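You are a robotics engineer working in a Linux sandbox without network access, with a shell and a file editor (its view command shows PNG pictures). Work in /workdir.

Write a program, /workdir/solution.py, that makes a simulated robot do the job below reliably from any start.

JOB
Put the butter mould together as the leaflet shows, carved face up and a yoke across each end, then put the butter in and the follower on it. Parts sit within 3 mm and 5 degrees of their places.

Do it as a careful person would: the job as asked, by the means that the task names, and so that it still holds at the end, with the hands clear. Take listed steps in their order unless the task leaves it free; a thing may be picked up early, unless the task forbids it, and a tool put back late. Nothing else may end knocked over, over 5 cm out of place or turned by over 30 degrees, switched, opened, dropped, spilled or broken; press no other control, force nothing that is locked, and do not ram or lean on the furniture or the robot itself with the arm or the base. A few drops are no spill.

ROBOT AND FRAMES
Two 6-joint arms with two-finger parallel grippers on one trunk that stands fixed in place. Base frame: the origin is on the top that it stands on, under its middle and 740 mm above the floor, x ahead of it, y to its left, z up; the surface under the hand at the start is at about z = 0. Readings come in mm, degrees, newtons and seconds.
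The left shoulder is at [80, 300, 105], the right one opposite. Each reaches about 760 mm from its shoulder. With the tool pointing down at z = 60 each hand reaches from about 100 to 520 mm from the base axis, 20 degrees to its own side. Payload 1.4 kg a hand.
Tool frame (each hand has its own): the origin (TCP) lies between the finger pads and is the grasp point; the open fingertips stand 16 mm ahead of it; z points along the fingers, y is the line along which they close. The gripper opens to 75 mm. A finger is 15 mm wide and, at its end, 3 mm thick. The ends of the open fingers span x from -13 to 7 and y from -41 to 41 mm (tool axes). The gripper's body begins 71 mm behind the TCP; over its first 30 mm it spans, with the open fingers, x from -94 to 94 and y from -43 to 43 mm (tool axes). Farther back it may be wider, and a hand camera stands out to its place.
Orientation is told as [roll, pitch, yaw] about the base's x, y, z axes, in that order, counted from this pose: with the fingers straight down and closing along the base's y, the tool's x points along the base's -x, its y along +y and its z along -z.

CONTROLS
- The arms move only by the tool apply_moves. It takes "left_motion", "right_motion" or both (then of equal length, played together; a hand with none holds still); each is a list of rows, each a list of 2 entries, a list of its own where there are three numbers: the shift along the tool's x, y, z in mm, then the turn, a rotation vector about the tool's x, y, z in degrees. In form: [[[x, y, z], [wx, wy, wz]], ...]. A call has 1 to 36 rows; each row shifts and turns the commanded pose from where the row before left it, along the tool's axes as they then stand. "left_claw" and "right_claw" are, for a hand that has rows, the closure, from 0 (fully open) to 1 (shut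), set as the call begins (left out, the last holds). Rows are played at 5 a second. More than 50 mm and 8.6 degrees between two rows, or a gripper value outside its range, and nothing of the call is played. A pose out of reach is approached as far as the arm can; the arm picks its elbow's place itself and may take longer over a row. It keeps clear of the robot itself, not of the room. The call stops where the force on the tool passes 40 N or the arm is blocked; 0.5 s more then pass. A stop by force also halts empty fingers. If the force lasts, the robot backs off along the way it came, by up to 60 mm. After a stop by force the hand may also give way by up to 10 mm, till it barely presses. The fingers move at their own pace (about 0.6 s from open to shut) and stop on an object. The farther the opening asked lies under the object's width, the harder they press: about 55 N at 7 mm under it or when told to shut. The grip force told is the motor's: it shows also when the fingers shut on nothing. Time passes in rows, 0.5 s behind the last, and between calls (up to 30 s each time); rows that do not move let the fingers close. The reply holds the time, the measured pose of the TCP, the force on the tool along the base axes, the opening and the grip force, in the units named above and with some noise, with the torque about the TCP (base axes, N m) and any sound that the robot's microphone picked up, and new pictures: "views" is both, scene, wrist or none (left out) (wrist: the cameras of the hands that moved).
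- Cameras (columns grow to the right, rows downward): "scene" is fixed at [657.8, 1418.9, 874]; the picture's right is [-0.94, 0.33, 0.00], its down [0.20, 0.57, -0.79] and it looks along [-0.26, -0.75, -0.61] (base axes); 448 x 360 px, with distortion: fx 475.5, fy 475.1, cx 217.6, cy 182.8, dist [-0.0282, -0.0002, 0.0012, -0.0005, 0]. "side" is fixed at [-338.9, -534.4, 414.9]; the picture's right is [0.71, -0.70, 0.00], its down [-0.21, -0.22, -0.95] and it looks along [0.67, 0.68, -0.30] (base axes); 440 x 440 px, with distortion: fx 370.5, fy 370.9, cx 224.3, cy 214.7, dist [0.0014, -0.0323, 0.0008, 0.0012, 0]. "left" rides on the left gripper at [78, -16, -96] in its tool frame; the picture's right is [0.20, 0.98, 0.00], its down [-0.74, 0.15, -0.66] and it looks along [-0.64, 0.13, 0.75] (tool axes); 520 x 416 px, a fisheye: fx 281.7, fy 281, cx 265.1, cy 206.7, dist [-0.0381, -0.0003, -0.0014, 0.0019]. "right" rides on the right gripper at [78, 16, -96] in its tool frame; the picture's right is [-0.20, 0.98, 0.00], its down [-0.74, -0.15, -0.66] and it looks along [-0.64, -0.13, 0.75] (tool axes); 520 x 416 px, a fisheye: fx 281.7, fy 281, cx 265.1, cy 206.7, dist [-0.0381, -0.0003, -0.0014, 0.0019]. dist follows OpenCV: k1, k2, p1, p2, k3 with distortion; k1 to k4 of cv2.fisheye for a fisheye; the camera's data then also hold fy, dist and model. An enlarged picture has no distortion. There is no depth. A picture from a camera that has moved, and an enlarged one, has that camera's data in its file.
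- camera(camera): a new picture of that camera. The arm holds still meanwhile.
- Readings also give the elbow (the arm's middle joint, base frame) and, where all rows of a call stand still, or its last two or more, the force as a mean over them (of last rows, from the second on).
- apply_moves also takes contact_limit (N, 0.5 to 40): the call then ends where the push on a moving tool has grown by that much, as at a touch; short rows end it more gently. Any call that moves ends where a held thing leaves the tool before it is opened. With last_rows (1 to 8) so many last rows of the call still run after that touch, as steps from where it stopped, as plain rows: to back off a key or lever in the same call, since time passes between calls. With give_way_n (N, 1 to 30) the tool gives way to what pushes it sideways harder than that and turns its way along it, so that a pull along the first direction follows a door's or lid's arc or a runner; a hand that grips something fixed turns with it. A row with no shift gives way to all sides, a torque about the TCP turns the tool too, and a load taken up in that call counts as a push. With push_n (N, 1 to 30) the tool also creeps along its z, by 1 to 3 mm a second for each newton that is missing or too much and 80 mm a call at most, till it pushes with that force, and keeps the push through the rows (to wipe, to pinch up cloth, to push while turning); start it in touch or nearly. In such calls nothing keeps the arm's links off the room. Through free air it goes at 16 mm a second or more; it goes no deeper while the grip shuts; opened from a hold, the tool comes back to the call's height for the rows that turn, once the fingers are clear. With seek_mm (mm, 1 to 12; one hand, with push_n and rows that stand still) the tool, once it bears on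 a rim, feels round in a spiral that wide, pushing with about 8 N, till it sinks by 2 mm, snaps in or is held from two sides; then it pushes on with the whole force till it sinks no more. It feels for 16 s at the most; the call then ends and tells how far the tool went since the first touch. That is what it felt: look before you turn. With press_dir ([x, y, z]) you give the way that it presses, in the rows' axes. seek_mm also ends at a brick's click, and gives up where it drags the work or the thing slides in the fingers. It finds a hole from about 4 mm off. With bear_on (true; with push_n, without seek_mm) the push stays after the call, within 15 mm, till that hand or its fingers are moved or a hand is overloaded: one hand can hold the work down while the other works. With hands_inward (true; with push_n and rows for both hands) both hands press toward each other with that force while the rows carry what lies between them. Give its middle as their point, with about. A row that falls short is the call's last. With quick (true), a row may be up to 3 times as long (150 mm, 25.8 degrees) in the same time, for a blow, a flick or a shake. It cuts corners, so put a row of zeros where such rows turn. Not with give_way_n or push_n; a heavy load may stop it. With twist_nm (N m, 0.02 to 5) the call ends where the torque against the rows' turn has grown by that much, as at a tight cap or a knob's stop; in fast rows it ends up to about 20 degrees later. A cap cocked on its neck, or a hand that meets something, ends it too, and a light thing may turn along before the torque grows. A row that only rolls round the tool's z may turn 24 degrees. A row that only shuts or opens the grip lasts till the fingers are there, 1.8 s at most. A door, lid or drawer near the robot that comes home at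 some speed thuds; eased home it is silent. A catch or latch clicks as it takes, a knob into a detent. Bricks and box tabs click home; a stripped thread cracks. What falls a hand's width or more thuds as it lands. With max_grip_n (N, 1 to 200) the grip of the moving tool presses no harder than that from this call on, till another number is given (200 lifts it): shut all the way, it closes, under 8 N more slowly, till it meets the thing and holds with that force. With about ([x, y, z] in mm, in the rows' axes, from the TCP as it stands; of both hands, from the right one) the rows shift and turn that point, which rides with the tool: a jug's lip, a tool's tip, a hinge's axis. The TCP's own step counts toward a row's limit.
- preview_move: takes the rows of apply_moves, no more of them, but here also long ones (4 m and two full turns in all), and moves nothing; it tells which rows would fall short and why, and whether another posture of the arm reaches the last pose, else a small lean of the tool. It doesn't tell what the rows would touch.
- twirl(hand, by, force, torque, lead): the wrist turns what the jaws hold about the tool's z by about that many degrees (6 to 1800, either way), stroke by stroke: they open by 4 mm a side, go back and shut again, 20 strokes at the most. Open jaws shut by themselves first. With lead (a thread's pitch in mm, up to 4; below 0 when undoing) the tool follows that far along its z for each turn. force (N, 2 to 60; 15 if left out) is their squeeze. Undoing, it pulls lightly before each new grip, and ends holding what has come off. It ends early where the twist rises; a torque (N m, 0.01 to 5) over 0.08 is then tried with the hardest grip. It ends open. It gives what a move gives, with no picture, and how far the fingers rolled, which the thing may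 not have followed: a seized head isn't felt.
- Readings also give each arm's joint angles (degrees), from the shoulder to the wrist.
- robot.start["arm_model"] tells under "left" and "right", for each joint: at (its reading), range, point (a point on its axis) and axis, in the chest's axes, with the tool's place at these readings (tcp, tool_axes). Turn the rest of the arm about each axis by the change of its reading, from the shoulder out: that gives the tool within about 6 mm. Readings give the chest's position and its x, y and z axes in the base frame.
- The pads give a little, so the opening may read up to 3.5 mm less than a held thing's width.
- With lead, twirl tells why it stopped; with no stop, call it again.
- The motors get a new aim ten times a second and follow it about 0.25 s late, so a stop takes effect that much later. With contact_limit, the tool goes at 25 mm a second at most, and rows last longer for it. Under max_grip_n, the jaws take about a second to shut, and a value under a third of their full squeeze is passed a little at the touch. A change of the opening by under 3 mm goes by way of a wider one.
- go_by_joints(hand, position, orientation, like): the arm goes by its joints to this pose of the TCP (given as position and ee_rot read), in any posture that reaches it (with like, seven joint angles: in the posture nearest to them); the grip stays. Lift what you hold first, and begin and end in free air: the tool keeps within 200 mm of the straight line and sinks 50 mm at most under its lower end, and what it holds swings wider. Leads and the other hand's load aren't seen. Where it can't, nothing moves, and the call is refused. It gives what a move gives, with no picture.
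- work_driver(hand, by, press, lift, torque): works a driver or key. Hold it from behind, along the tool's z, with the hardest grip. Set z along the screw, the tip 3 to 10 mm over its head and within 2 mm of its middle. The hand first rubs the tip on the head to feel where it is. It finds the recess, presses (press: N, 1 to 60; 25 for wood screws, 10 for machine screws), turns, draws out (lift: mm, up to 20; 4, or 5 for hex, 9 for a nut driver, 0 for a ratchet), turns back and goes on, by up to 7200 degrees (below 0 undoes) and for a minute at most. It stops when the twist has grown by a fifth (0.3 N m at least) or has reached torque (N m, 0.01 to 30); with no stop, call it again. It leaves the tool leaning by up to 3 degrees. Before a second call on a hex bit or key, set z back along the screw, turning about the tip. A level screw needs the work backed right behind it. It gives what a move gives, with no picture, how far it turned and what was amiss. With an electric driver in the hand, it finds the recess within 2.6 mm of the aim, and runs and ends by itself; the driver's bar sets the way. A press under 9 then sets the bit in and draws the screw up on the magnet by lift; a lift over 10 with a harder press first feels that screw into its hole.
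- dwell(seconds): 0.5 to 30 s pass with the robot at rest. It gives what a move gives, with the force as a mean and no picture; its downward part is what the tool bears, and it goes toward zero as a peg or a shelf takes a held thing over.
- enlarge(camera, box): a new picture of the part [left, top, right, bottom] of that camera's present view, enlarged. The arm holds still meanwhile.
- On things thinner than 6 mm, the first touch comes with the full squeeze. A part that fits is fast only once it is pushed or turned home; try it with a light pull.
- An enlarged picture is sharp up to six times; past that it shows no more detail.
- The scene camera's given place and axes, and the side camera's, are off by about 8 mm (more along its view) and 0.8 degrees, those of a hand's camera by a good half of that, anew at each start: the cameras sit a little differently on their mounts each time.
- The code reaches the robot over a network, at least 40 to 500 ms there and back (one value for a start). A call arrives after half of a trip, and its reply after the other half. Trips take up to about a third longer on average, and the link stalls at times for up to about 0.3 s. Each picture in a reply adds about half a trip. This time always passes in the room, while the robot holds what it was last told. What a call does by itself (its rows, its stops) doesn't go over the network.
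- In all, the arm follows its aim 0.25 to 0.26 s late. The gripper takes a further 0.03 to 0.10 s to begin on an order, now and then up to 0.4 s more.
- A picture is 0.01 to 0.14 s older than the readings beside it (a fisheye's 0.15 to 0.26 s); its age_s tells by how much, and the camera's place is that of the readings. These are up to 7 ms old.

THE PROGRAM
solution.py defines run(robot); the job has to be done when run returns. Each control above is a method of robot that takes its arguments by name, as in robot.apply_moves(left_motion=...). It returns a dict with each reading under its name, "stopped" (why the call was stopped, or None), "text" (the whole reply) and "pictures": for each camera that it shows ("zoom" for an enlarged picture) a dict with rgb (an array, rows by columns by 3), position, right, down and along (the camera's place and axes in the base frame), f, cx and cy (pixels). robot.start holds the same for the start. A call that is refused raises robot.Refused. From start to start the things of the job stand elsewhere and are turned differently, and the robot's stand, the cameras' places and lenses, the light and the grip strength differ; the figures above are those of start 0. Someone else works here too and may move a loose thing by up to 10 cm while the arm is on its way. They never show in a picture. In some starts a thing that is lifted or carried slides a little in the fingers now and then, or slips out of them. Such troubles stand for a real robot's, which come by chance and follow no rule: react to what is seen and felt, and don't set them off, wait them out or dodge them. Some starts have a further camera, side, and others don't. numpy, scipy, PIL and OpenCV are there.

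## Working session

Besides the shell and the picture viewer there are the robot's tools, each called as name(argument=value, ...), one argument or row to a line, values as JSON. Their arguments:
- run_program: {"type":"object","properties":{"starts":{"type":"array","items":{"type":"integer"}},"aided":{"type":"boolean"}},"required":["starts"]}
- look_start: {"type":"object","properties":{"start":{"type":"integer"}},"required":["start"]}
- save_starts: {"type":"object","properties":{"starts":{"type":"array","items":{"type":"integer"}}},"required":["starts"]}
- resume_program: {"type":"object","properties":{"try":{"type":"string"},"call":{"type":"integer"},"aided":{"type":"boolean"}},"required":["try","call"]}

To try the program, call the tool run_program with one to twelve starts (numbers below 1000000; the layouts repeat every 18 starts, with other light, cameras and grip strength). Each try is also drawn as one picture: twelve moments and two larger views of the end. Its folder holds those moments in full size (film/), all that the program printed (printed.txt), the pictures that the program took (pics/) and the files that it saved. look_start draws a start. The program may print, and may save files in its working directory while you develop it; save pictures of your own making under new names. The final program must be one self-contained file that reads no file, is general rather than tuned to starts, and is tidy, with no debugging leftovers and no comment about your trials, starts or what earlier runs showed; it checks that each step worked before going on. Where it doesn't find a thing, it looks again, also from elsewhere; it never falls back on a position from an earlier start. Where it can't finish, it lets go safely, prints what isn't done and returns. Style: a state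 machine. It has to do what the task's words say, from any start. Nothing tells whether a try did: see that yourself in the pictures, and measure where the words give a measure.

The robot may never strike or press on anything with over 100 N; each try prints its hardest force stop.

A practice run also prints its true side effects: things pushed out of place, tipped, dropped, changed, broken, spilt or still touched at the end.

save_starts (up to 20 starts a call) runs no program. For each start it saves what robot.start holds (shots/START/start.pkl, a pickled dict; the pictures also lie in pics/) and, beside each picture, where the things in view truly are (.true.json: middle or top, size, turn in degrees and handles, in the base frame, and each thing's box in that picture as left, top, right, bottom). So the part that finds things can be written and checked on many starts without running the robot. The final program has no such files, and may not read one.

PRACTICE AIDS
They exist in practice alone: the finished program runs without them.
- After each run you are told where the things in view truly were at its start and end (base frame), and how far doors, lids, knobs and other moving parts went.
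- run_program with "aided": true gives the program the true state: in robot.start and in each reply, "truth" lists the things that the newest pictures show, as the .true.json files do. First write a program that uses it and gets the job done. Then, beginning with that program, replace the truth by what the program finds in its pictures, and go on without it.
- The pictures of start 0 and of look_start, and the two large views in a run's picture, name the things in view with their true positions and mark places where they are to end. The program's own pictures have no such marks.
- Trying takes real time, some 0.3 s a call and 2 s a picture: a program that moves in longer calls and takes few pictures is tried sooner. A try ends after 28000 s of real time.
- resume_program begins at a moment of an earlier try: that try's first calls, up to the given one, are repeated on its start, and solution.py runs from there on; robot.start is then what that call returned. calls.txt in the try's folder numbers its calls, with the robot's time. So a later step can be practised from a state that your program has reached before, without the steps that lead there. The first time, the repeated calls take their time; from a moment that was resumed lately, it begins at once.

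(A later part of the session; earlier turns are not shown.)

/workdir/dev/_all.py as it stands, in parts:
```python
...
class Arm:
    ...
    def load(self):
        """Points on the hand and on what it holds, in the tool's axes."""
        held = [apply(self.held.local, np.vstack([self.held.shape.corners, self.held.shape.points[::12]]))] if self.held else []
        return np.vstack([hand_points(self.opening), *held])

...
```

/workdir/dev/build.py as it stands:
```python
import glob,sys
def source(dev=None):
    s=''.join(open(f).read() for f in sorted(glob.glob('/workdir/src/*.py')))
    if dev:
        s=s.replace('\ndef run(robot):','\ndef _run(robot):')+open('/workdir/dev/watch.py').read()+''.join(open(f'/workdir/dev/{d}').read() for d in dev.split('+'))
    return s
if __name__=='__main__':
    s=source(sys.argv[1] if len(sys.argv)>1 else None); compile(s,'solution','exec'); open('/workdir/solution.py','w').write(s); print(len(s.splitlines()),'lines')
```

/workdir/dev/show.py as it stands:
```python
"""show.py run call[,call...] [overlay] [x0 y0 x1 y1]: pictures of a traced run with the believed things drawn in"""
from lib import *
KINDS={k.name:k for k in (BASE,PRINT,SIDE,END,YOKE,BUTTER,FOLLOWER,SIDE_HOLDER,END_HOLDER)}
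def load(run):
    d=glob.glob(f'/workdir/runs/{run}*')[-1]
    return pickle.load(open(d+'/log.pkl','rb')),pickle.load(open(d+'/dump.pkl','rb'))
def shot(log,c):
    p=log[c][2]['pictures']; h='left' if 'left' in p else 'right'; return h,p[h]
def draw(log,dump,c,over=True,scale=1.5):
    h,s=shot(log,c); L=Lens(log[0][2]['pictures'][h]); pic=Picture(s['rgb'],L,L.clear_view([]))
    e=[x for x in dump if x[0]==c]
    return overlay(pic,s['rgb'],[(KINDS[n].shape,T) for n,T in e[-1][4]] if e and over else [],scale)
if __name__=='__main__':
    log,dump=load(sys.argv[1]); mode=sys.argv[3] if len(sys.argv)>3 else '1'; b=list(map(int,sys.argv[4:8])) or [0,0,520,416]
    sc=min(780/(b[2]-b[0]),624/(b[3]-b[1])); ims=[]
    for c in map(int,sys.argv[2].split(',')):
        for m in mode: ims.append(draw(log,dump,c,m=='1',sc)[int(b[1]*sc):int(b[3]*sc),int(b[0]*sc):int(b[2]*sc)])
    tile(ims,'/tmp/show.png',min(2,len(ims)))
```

```bash
cd /workdir; cat dev/mock2.py dev/watch.py; cat dev/pivot.py | head -40
```

```text
"""kinematic mock with faked vision: checks the logic only"""
from lib import *
import build,os
os.chdir('/tmp'); M={}; exec(compile(build.source('trace.py'),'solution','exec'),M)
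def go(s):
    st=pickle.load(open(f'/workdir/shots/{s}/start.pkl','rb')); TS=true_scene(s); job=[]
    def study(self,arm,*focus):
        job[:]=[self]; self.n=getattr(self,'n',0)+1; self.table.limit=TS.table.limit; self.table.votes[:]=1
        if self.n>3:
            for t,u in zip(self.things,TS.things):
                if t.lost and t.local is None: self.belief.place(t,None,u.local,spread(1,1)); t.lost=False
        arm.landmarks+=1; return self.things
    M["Scene"].splay=lambda *a:0; M["Scene"].examine=lambda *a:True; M["Scene"].study=study; M['Scene'].find_fallen=lambda *a:False; M['Scene'].track=lambda *a,**k:True; M['Arm'].picture=lambda s:None; M['Arm'].cramp=lambda a,T:0 if fake_oracle(a,T) else np.inf
    class R:
        Refused=RuntimeError; start=st; cmd={h:tool_reading(st,h) for h in HANDS}; w={h:75 for h in HANDS}; t=0; K={h:Kinematics(st,h) for h in HANDS}; pics=0; low=99
        def __getattr__(s,n):
            def f(**k):
                r=dict(st,stopped=None,text='every row is in reach',pictures={})
                for i,h in enumerate(HANDS):
                    if n=='apply_moves' and h+'_motion' in k:
                        assert 0<len(k[h+'_motion'])<=36; R.t+=len(k[h+'_motion'])/5+.8; R.pics+=k['views']=='wrist'
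                        arm=job[0].arms[i]
                        if h+'_claw' in k:
                            s.w[h]=75*(1-k[h+'_claw'])
                            if s.w[h]==0: s.w[h]=min((t for t in job[0].things if t.kind.width),key=lambda t:np.linalg.norm(apply(t.pose(),(0,0,t.kind.holds[0][1]))-s.cmd[h][:3,3])).kind.width-1
                        for a,b in k[h+'_motion']:
                            assert np.linalg.norm(a)<50 and np.linalg.norm(b)<8.6,(a,b)
                            s.cmd[h]=s.cmd[h]@from_twist(np.r_[a,np.array(b)*DEG]); room=s.K[h].solve(s.cmd[h])[1]
                            if room<0: print('  room',room.round(1),M['_ST']['calls'])
                            g=gap_to(job[0].solids(without=[t for t in job[0].things if job[0].known(t) and np.linalg.norm(t.pose()[:2,3]-s.cmd[h][:2,3])<55 and t.kind.width]),apply(s.cmd[h],hand_points(s.w[h])))
                            if g<-1.5: P=apply(s.cmd[h],hand_points(s.w[h])); print('  gap',round(g,1),M['_ST']['calls'],[(t.kind.name,hand_points(s.w[h])[t.shape.distance(apply(inverse(t.pose()),P)).argmin()]) for t in job[0].things if gap_to([(t.shape,t.pose())],P)==g])
                    T=s.cmd[h]; r[h+'_position']=T[:3,3]; r[h+'_ee_rot']=Rotation.from_matrix(T[:3,:3]@DOWN).as_euler('xyz',degrees=True); r[h+'_grip_width']=s.w[h]; r['t']=R.t; r[h+'_contact_force']=[0,0,5]
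                return r
            return f
    M['_ST']['calls']=0; M['run'](R()); print(s,'sim time %.0f'%R.t,'pics',R.pics)
for s in sys.argv[1:]: go(int(s))

# ---- development only: watchdog and call log
def _guard(robot, body, limit):
    import threading, ctypes, pickle, time, traceback
    tid = threading.get_ident()
    def fire():
        ctypes.pythonapi.PyThreadState_SetAsyncExc(ctypes.c_ulong(tid), ctypes.py_object(KeyboardInterrupt))
    timers = [threading.Timer(limit + 5 * k, fire) for k in range(4)]
    for t in timers:
        t.daemon = True
        t.start()
    log = [('start', {}, robot.start)]
    class Spy:
        start = robot.start
        Refused = robot.Refused
        def __getattr__(self, name):
            def f(**k):
                r = getattr(robot, name)(**k)
                log.append((name, k, r))
                return r
            return f
    t0 = time.time(); c0 = time.process_time()
    try:
        body(Spy())
    except KeyboardInterrupt:
        print('WATCHDOG'); traceback.print_exc()
    finally:
        for t in timers:
            t.cancel()
        pickle.dump(log, open('log.pkl', 'wb'))
        print('real %.0f s cpu %.0f s calls %d pics %d' % (time.time() - t0, time.process_time() - c0, len(log), sum(len(l[2].get('pictures') or {}) for l in log)))
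"""pivot.py run name before after...: in-hand fits with several priors"""
from show import *
ims=[]
def test(run,name,before,*after):
    log,dump=load(run); shape=KINDS[name].shape
    for c in after:
        h,sh=shot(log,c); w=log[c][2][h+'_grip_width']; s0=log[0][2]['pictures'][h]; L=Lens(s0)
        tool=inverse(pose(s0['position'],np.column_stack([s0[k] for k in('right','down','along')])))@tool_reading(log[0][2],h)
        def held(c):
            th=[x for x in dump if x[0]==c][-1][4]; i=min((i for i,(n,P) in enumerate(th) if n==name),key=lambda i:np.linalg.norm(apply(th[i][1],shape.middle)-tool[:3,3]))
            return th[i][1],[(KINDS[k].shape,Q) for j,(k,Q) in enumerate(th) if j!=i]
        P=held(before)[0]; P1,others=held(c); pic=Picture(sh['rgb'],L,L.clear_view(hand_solids(w,tool)[:3]))
        pads=inverse(P)@tool@pose(PAD*Z); carry=adjoint(pads); cov=carry@spread([1,.6,1],[1,4,1])@carry.T
        R=[(a,pic.fit(shape,P@pads@turn(Y,a)@inverse(pads),cov,others)) for a in range(-50,51,10)]
        R=sorted([(f.quality,a,f) for a,f in R if f],key=lambda r:-r[0]); E=lambda Q:tw(inverse(pads)@inverse(P)@Q@pads).round(0)
        print(run[-3:],c,'ran',E(P1),' | '.join('a%d q%.2f %s'%(a,q,E(f.pose)[[0,2,4]]) for q,a,f in R[:4]))
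        ims.append(overlay(pic,sh['rgb'],[(shape,R[0][2].pose)],2,1)[100:600,380:680])
test('022_start312','end board',93,93,113,114,136)
import re
for run in ('022_start310','022_start313','022_start316','022_start317'):
    T=open(f'/workdir/runs/{run}/trace.txt').read(); last=None
    ev=re.findall(r'\[(\d+) \d+s\] (== INSERT end board|== GRIP|== RECEIVE|  track end board)',T); first=None; prev=None; n=0
    for k,(c,e) in enumerate(ev):
        if e in('== GRIP','== RECEIVE'): first=None
        if e.startswith('== INSERT') and k+1<len(ev):
            c2=int(ev[k+1][0])
            if first is None: first=c2
            else:
                try: test(run,'end board',first,int(c),c2)
                except Exception as x: print('skip',c,x)
tile(ims[:15],'/tmp/show.png',5)
```

```bash
cd /workdir; grep -n -A14 "== CARRY yoke" runs/023_start313/trace.txt | cut -c1-200 | head -60
```

```text
380:[255 551s] == CARRY yoke
381-[256 553s]   STOPPED stopped in row 7 (left hand): the held thing left the tool; the commanded pose is now the measured one
382-[256 553s] !! Setback the left arm was stopped: stopped in row 7 (left hand): the held thing left the tool; the commanded pose is now the measured one
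383-[256 553s] == RECOVER yoke
384-[257 555s]    grip (20.0,) w 19.9 N 0.1
385-[258 556s] == SEARCH 
386-[259 559s]   track base True s3.7 q0.79 [10.4 12.2  0.6  1.9 -2.  -0.6] q0.79 [10.1 12.1  0.8  1.8 -1.9 -0.6]
387-[259 559s]   track side board True s1.1 q0.84 [-0.4 -0.1  0.9  0.5 -0.6  0.1]
388-[259 559s]   track side board True s0.5 q0.71 [ 0.  -0.3  0.1 -0.2  0.4  0.4] q0.72 [-1.  -2.5 -0.2 -2.2  1.8  1. ]
389-[259 559s]   track end board True s0.8 q0.73 [-0.  -0.7 -0.6  0.2  0.3 -0.2] q0.72 [ 1.6  0.4  1.8  0.7 -0.6  0.9]
390-[259 559s]   track end board True s0.8 q0.72 [ 0.7  0.3  0.2 -0.   0.1 -0.1] q0.73 [ 2.2  0.7  1.5  0.7 -1.3 -0.5]
391-[259 559s]   track print block None s0.0 q0.60 [ 0.3  1.8 -0.   0.1 -0.1  0.1] q0.45 [-2.  -0.3 11.3 -0.  -4.3 -0.2]
392-[259 559s] == SEARCH 
393-[260 565s]   track side board True s0.5 q0.76 [-0.3  0.3 -0.7 -0.3 -0.  -0.1] q0.77 [ 0.3  0.9 -2.5 -1.3 -0.5 -0.5]
394-[260 565s]   track side board True s0.6 q0.89 [ 0.4 -0.1 -0.   0.1  0.1  0. ]
--
417:[267 597s] == CARRY yoke
418-[268 601s]   track base True s0.9 q0.77 [ 0.9  0.9 -0.3  0.  -0.1  0. ] q0.75 [ 1.   0.7 -0.3 -0.1 -0.1  0.1]
419-[268 601s]   track yoke True s2.5 q0.88 [ 1.9 -0.5  0.3 -0.3  0.4 -0.1]
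420-[268 601s]   found yoke [466.   -7.7  -0. ] -68 tilt 0
421-[268 601s]   MISS [0. 0. 0. 0. 0. 0.]
422-[268 601s] == INSERT yoke
423-[269 603s]   track base True s1.3 q0.77 [ 1.  -0.2  0.5 -0.  -0.1  0.2] q0.70 [ 0.9 -0.3  0.6 -0.1  0.   0.1]
424-[269 603s]   track yoke True s1.2 q0.88 [ 0.8  0.   0.4 -0.2  0.   0. ]
425-[270 608s]    settle want [ 3.5 -2.5 31.5] got [ 1.7 -2.4 33.2] [9.2 4.4 0.2] F [-0.5 -0.8 -0.4]
426-[271 609s]    glide want [ 3.5 -2.5 19. ] got [ 4.6 -2.6 17.6] [9.  3.8 0.5] F [-0.1 -0.4  0.8]
427-[272 611s]    glide want [-1.8 -2.3 19. ] got [-0.4 -3.8 17.7] [8.9 3.7 0.3] F [ 1.5  0.1 -1.6]
428-[273 612s]    glide want [-2.2 -1.2 19. ] got [-1.5 -3.5 18.7] [9.3 3.9 0.4] F [ 1.1 -1.  -0.6]
429-[274 613s]    glide want [-1.8 -0.4 19. ] got [-0.8 -2.7 18.9] [9.5 3.9 0.3] F [ 0.1 -1.   1.2]
430-[275 615s]    glide want [-2.9 -0.4 19. ] got [-3.6 -1.3 17.8] [ 9.1 -0.  -0.3] F [ 1.2  0.1 -1.8]
431-[276 616s]    glide want [ 0.5 -1.5  4. ] got [ 0.  -2.5  3.8] [9.1 0.4 0.1] F [-0.6  1.   8.9]
--
459:[293 651s] == CARRY yoke
460-[294 654s]   track yoke True s2.1 q0.86 [-1.   0.4 -0.9  0.1 -0.6  0.5]
461-[294 654s] == SEARCH 
462-[295 658s]   track yoke True s13.6 q0.74 [-0.5  0.1 -0.4 -0.  -0.3 -0.1] q0.88 [ 3.8  5.9 -1.9  9.5 -0.2  0.2]
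463-[295 658s]   found base [304.6 177.5  -0. ] -15 tilt 0
464-[295 658s] == SEARCH 
465:[295 658s] == CARRY yoke
466-[296 662s]   track yoke True s2.0 q0.93 [-0.6  0.8 -0.4  1.4  0.8 -0.1]
467-[296 662s] == SEARCH 
468-[297 665s]   track yoke True s1.4 q0.86 [-0.   0.5 -0.1  0.9  0.3 -0. ]
469-[297 665s]   found base [305.  180.6  -0. ] -15 tilt 0
470-[297 665s] == SEARCH 
471:[297 665s] == CARRY yoke
472-[298 670s]   track yoke True s1.0 q0.83 [ 0.4  0.3  0.1  0.6 -0.1 -0.2]
473-[298 670s] == SEARCH 
474-[299 674s]   track yoke True s1.2 q0.75 [ 0.3  0.4 -0.2  0.6  0.2 -0.1] q0.76 [ 1.7  0.5 -0.2  0.8  0.2 -0.1]
475-[299 674s]   found base [309.4 177.8  -0. ] -15 tilt 0
476-[299 674s] == SEARCH 
477:[299 674s] == CARRY yoke
478-[300 679s]   track base True s2.0 q0.83 [-3.3 -1.1  0.8  0.6  0.1 -0.7]
479-[300 679s]   track yoke True s0.8 q0.87 [ 0.3  0.3  0.   0.5 -0.1 -0.1]
480-[300 679s]   MISS [ 0.  -1.2  0.   0.   0.  -3.5]
481-[300 679s] == INSERT yoke
482-[301 681s] !! Setback the left arm was stopped: left hand out of reach, approached as far as the arm can
483-[301 681s] == RECOVER yoke
484-[302 686s] == EXAMINE yoke
485-[303 690s] == SEARCH 
486:[303 690s] == CARRY yoke
```

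```bash
cd /workdir; sed -n '445,560p' runs/023_start313/trace.txt | grep -v "glide\|settle" | cut -c1-170; python3 - <<'E'
import pickle
log=pickle.load(open('/workdir/runs/023_start313/log.pkl','rb'))
for c in (294,296,298,300,301):
    r=log[c][2]; print(c,r['left_position'],r['left_ee_rot'],r['left_joint angles'])
E
```

```text
[286 632s] == INSPECT yoke
[287 634s]   track yoke True s0.9 q0.73 [ 0.7 -0.7  0.3 -1.9  0.3  0.2] q0.77 [-0.5 -0.8 -2.  -1.7  4.5 -0.2]
[288 638s]   track yoke True s0.9 q0.89 [ 0.1  1.3 -1.5  0.3  0.8 -0.1]
[288 638s] sits yoke [ 0.4 -0.1 -0.  -1.3  0.9  0.1] m1.5 True
[288 638s] == SEARCH 
[288 638s] == CHOOSE 
[288 638s] plan yoke left x 24 lean 28 seat 0 cost 4.5 [466.3  -7.8  -0.1]
[288 638s] == CALIBRATE yoke
[288 638s] == APPROACH yoke
[289 643s] == GRIP yoke
[292 649s]    grip (0, 200) w 12.7 N 50.2
[293 651s] == CARRY yoke
[294 654s]   track yoke True s2.1 q0.86 [-1.   0.4 -0.9  0.1 -0.6  0.5]
[294 654s] == SEARCH 
[295 658s]   track yoke True s13.6 q0.74 [-0.5  0.1 -0.4 -0.  -0.3 -0.1] q0.88 [ 3.8  5.9 -1.9  9.5 -0.2  0.2]
[295 658s]   found base [304.6 177.5  -0. ] -15 tilt 0
[295 658s] == SEARCH 
[295 658s] == CARRY yoke
[296 662s]   track yoke True s2.0 q0.93 [-0.6  0.8 -0.4  1.4  0.8 -0.1]
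[296 662s] == SEARCH 
[297 665s]   track yoke True s1.4 q0.86 [-0.   0.5 -0.1  0.9  0.3 -0. ]
[297 665s]   found base [305.  180.6  -0. ] -15 tilt 0
[297 665s] == SEARCH 
[297 665s] == CARRY yoke
[298 670s]   track yoke True s1.0 q0.83 [ 0.4  0.3  0.1  0.6 -0.1 -0.2]
[298 670s] == SEARCH 
[299 674s]   track yoke True s1.2 q0.75 [ 0.3  0.4 -0.2  0.6  0.2 -0.1] q0.76 [ 1.7  0.5 -0.2  0.8  0.2 -0.1]
[299 674s]   found base [309.4 177.8  -0. ] -15 tilt 0
[299 674s] == SEARCH 
[299 674s] == CARRY yoke
[300 679s]   track base True s2.0 q0.83 [-3.3 -1.1  0.8  0.6  0.1 -0.7]
[300 679s]   track yoke True s0.8 q0.87 [ 0.3  0.3  0.   0.5 -0.1 -0.1]
[300 679s]   MISS [ 0.  -1.2  0.   0.   0.  -3.5]
[300 679s] == INSERT yoke
[301 681s] !! Setback the left arm was stopped: left hand out of reach, approached as far as the arm can
[301 681s] == RECOVER yoke
[302 686s] == EXAMINE yoke
[303 690s] == SEARCH 
[303 690s] == CARRY yoke
[304 695s]   track yoke True s1.2 q0.90 [-0.3  0.4 -0.3  0.5  0.2 -0.1]
[304 695s] == SEARCH 
[305 698s]   track yoke True s1.4 q0.90 [-0.5  0.4 -0.5  0.4  0.5  0. ]
[305 698s]   found base [308.1 178.7  -0. ] -15 tilt 0
[305 698s] == SEARCH 
[305 698s] == CARRY yoke
[306 702s]   track base True s1.0 q0.82 [-0.5 -0.5  0.3  0.6  0.3 -0.6]
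[306 702s]   track yoke True s1.0 q0.93 [ 0.3  0.3 -0.1  0.4 -0.1 -0.2]
[306 702s] == INSERT yoke
[307 704s] !! Setback the left arm was stopped: left hand out of reach, approached as far as the arm can
[307 704s] == RECOVER yoke
[308 708s] == EXAMINE yoke
[309 712s] == SEARCH 
[309 712s] == CARRY yoke
[310 717s]   track base True s0.5 q0.86 [ 0.2  1.   0.1  0.5 -0.1 -0. ]
[310 717s]   track yoke True s1.3 q0.86 [ 0.1  0.4 -0.3  0.4  0.1 -0.2]
[310 717s] == INSERT yoke
[311 719s] !! Setback the left arm was stopped: left hand out of reach, approached as far as the arm can
[311 719s] == RECOVER yoke
[312 724s] == EXAMINE yoke
[313 728s] == SEARCH 
[313 728s] == CARRY yoke
[314 733s]   track base True s0.5 q0.87 [ 0.3  1.   0.8  0.5 -0.1  0.1]
[314 733s]   track yoke True s1.4 q0.86 [-0.   0.5 -0.4  0.4  0.2 -0.2]
[314 733s] == INSERT yoke
[315 734s] !! Setback the left arm was stopped: left hand out of reach, approached as far as the arm can
[315 734s] == RECOVER yoke
[316 738s] == EXAMINE yoke
[317 743s] == SEARCH 
[317 743s] == CARRY yoke
[318 748s]   track base True s0.5 q0.86 [0.4 1.2 0.5 0.6 0.  0.1]
[318 748s]   track yoke True s1.9 q0.90 [-0.6  0.5 -0.5  0.5  0.1 -0.2]
[318 748s] == INSERT yoke
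[319 750s] !! Setback the left arm was stopped: left hand out of reach, approached as far as the arm can
[319 750s] == RECOVER yoke
[320 754s] == CARRY yoke
[320 754s] == SET_DOWN yoke
[321 760s]   track base True s1.9 q0.73 [ 4.7  0.3 -0.1 -0.2 -0.6  0.3] q0.73 [ 5.6  0.4 -0.2 -0.  -0.4  0.3]
[321 760s]   track yoke True s2.3 q0.93 [-0.2  0.7 -0.8  0.6  0.3 -0.1]
[323 763s] == RELEASE yoke
[324 764s]    grip (19,) w 18.8 N 0.0
[325 766s] == CHOOSE 
[325 766s] plan yoke left x -44 lean 14 seat 0 cost 4.9 [309.7 301.2  -1.8]
[325 766s] == CALIBRATE yoke
[325 766s] == APPROACH yoke
[326 769s] == GRIP yoke
[329 776s]    grip (0, 200) w 13.1 N 50.5
[330 777s] == CARRY yoke
[331 781s]   track base True s2.1 q0.83 [-0.6 -2.9  0.8 -0.6  0.1 -0.3]
[331 781s]   track yoke True s2.5 q0.87 [-1.8 -1.   0.6 -0.2 -0.9  0.3]
[331 781s] == INSERT yoke
[332 783s]   track base True s1.7 q0.86 [-1.4  0.6  0.6 -0.1  0.1 -0.1]
[332 783s]   track yoke True s1.1 q0.92 [-0.5 -0.1  0.8  0.3 -0.6  0.1]
[347 811s]   track base True s2.7 q0.81 [ 0.7  0.8 -1.2  1.3  0.3  0.2]
294 [368.3, 106.9, 158.0] [-3.4, -32.4, -101.2] [23.7, 18.6, 0.0, 76.0, 81.4, 57.7, -77.3]
296 [371.8, 118.8, 160.8] [0.2, -32.7, -105.9] [21.8, 16.8, 0.0, 77.7, 81.4, 57.6, -82.8]
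298 [360.6, 117.5, 162.1] [-4.0, -34.7, -102.0] [21.5, 17.0, 0.0, 77.6, 83.6, 55.2, -81.1]
300 [372.8, 119.9, 162.6] [0.4, -33.5, -103.3] [21.2, 15.8, 0.0, 78.8, 79.7, 56.9, -80.2]
301 [362.4, 116.1, 143.3] [-8.9, -32.4, -101.8] [22.4, 22.3, 0.0, 74.6, 86.9, 56.7, -83.1]
```

```bash
cd /workdir/dev; timeout 200 python3 show.py 023_start313 294,296,298,300 1
```

```text
(no output)
```

View /tmp/show.png

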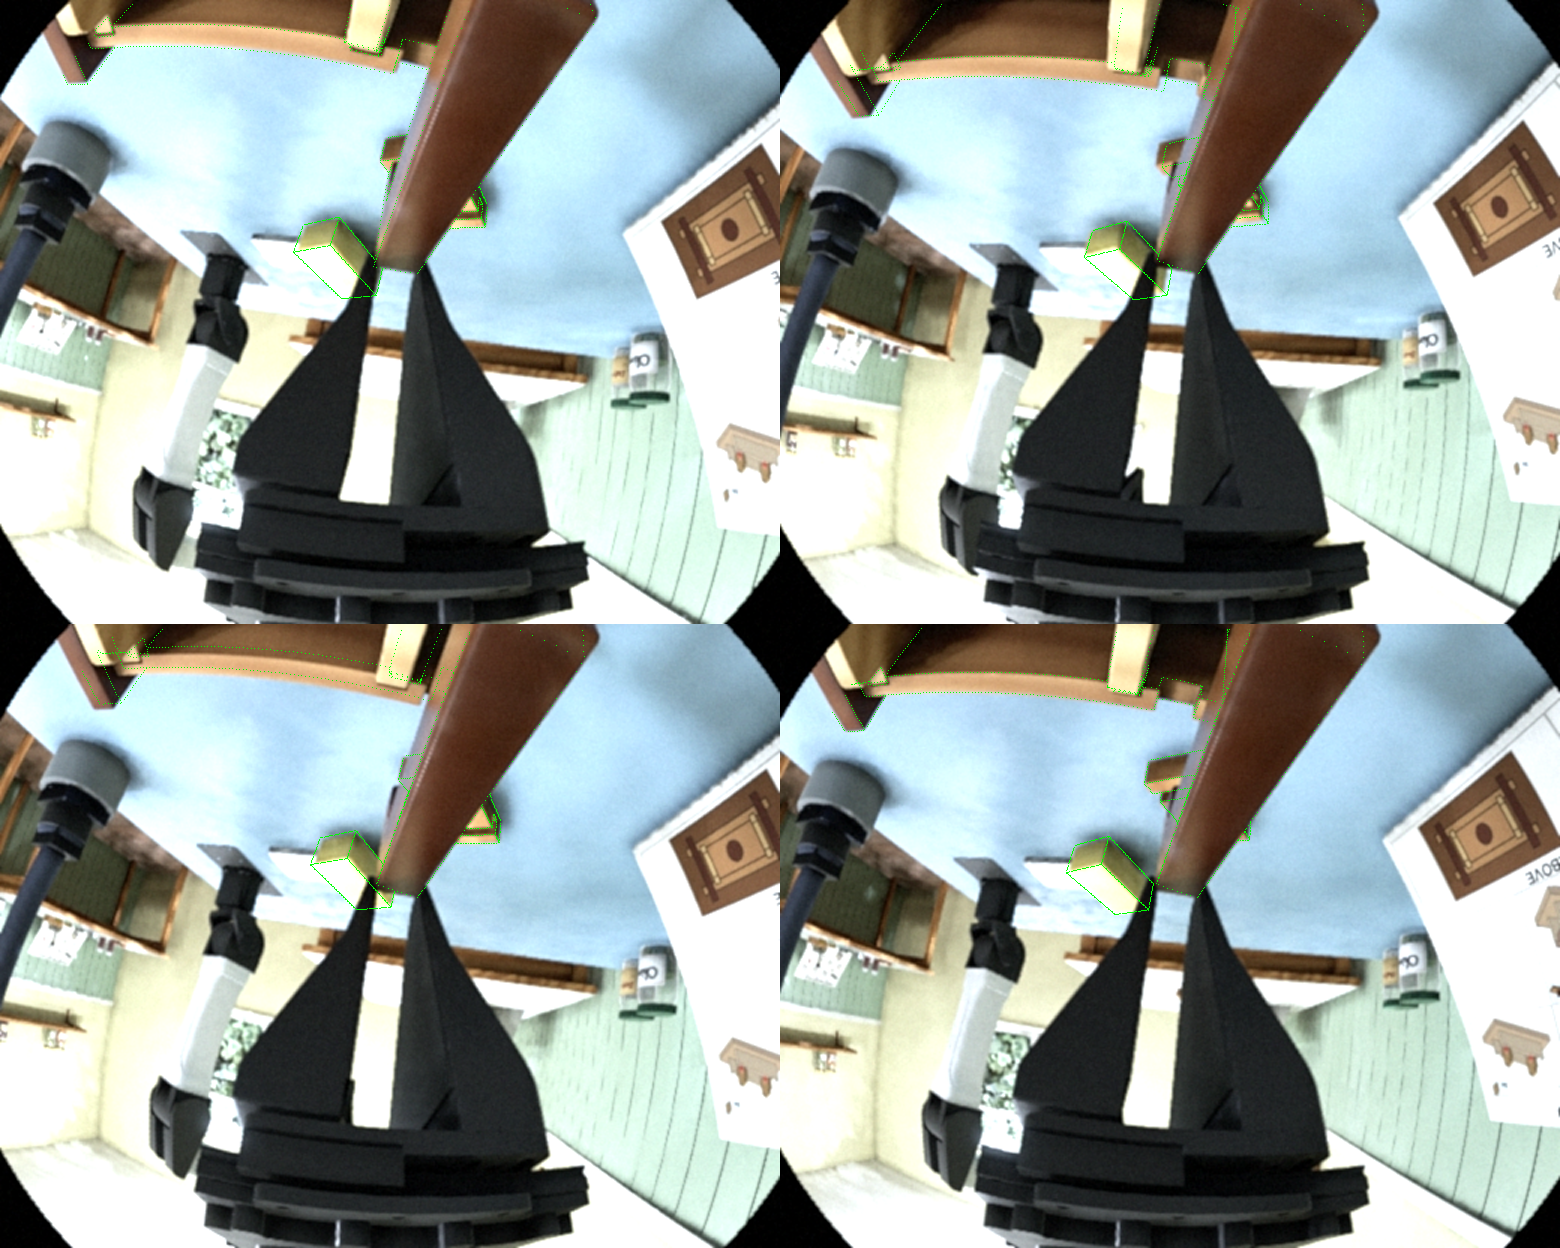

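```bash
cd /workdir/dev; timeout 200 python3 show.py 023_start313 294,295,300 01 220 0 420 220 && python3 - <<'E'
import cv2
im=cv2.imread('/tmp/show.png'); h=im.shape[0]//3
import numpy as np
cv2.imwrite('/tmp/show.png',cv2.resize(np.vstack([np.hstack([im[k*h:(k+1)*h,:im.shape[1]//2] for k in range(3)]),np.hstack([im[k*h:(k+1)*h,im.shape[1]//2:] for k in range(3)])]),None,fx=.8,fy=.8))
E
cd /workdir; grep -h "track .* True s" runs/02[123]_*/trace.txt | awk '{for(i=1;i<=NF;i++) if($i ~ /^s[0-9]/ && substr($i,2)+0>6) print}' | cut -c1-170
```

```text
[240 448s]   track base True s6.9 q0.63 [-0.3 -7.8 -0.1 -0.5  0.1  1.1] q0.66 [-0.5 -8.5  0.5 -0.5 -0.1  1.6]
[242 453s]   track end board True s14.8 q0.42 [-2.   1.3  1.  -0.3 -1.3  0.4] q0.63 [-24.4   1.1   3.3   0.7  14.3  -0.9]
[298 559s]   track end board True s9.2 q0.58 [ 0.9  1.3  0.   0.7 -0.3 -0.2] q0.75 [ 4.9  1.8  1.7 -0.9  4.8  0.8]
[121 268s]   track butter True s6.4 q0.70 [ 1.2  1.  -0.2  0.2  0.1  2.2] q0.89 [ 1.7 -5.5 -0.   0.   0.   3.8]
[165 353s]   track end board True s10.1 q0.48 [ 1.1 -0.8  1.7  0.1  0.4  0.1] q0.71 [ 15.8  -1.   -2.3  -0.4 -14.1  -0.6]
[226 387s]   track end board True s8.6 q0.41 [ 1.2  0.8  0.1 -0.3  1.  -0.3] q0.71 [ 18.5   0.6   0.5   0.3 -17.2  -0.4]
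[353 623s]   track butter True s6.5 q0.88 [-8.2 -6.1  4.9 -1.8  1.6  0.8]
[381 678s]   track butter True s7.5 q0.55 [-2.6 -0.1 -4.7 -0.8  0.9  1.5] q0.59 [-9.2  0.8  3.9  1.1 -6.4  0.3]
[460 778s]   track follower True s9.9 q0.85 [-5.4  1.6  2.5  2.7 11.2 -0.4]
[501 851s]   track follower True s12.4 q0.61 [-3.   0.3 -2.3 -0.3  4.4  0.8] q0.92 [-7.7 -0.1  0.9 -0.  15.3 -0. ]
[276 596s]   track base True s6.3 q0.77 [-5.  -1.5 -0.   0.1 -0.6 -0.1] q0.69 [-5.5 -1.  -0.7  0.2 -0.3 -0. ]
[244 430s]   track base True s9.3 q0.40 [-0.2 -0.6  0.9 -0.2 -0.2 -0. ] q0.73 [ 8.6 -0.7  1.4 -0.1  0.2  0.1]
[266 476s]   track base True s8.3 q0.37 [ 0.6  0.3 -0.2 -0.3 -0.1 -0.3] q0.74 [-8.  -0.7  1.2 -0.4 -0.1  0. ]
[194 374s]   track end board True s7.4 q0.59 [ 0.1  0.4  0.6  0.1 -0.9 -0.1] q0.73 [-3.8  0.2 -5.6  0.4  2.7  0.1]
[352 679s]   track butter True s7.3 q0.49 [ 0.7 -0.6  0.1  0.3  0.4 -0.1] q0.77 [ 2.9  1.8  3.9  2.8  7.7 -2.4]
[155 283s]   track print block True s6.5 q0.60 [-0.2 -1.6 -0.6 -0.1 -0.2  0.4] q0.72 [-0.5  1.4  9.3 -1.5 -2.  -1. ]
[580 928s]   track base True s14.4 q0.40 [-2.9 -2.9 -0.1 -0.4 -0.1 -0.2] q0.74 [13.7 -3.1  0.  -0.4  0.2 -0.1]
[210 442s]   track end board True s13.5 q0.56 [ 0.5 -0.6 -0.1  0.1 -0.1 -0.1] q0.87 [ 14.7  -0.2   3.   -0.1 -15.9  -0.2]
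[145 324s]   track end board True s8.2 q0.53 [-0.3  0.  -0.3 -0.3  0.  -0.1] q0.70 [ 1.4 -0.5 -6.2 -0.6  0.2 -0.3]
[295 658s]   track yoke True s13.6 q0.74 [-0.5  0.1 -0.4 -0.  -0.3 -0.1] q0.88 [ 3.8  5.9 -1.9  9.5 -0.2  0.2]
[356 798s]   track end board True s8.2 q0.63 [-0.   0.4  1.  -0.2  0.1  0.1] q0.78 [-9.8 -0.1  3.4  0.1  8.3  0.4]
[394 887s]   track yoke True s7.1 q0.79 [ 1.2 -0.7  2.5  0.5 -0.2  0.2] q0.91 [ 2.6 -1.6  6.4  2.4  1.6  1. ]
[422 963s]   track butter True s6.1 q0.71 [ 6.5 -0.3  0.2  0.   0.2 -0.3] q0.73 [ 8.8  0.6 -0.5  0.9 -0.1 -0.7]
[470 1067s]   track butter True s7.5 q0.66 [ 0.2 -1.5 -1.9 -0.5 -0.4 -1.5] q0.82 [-2.4 -2.3  3.5 -1.   5.9 -2.3]
[473 1078s]   track butter True s14.8 q0.51 [ 0.5 -0.1 -0.1  0.5 -0.2 -0.2] q0.76 [ 2.5  1.2 -3.9  1.5 -4.4  0.9]
```

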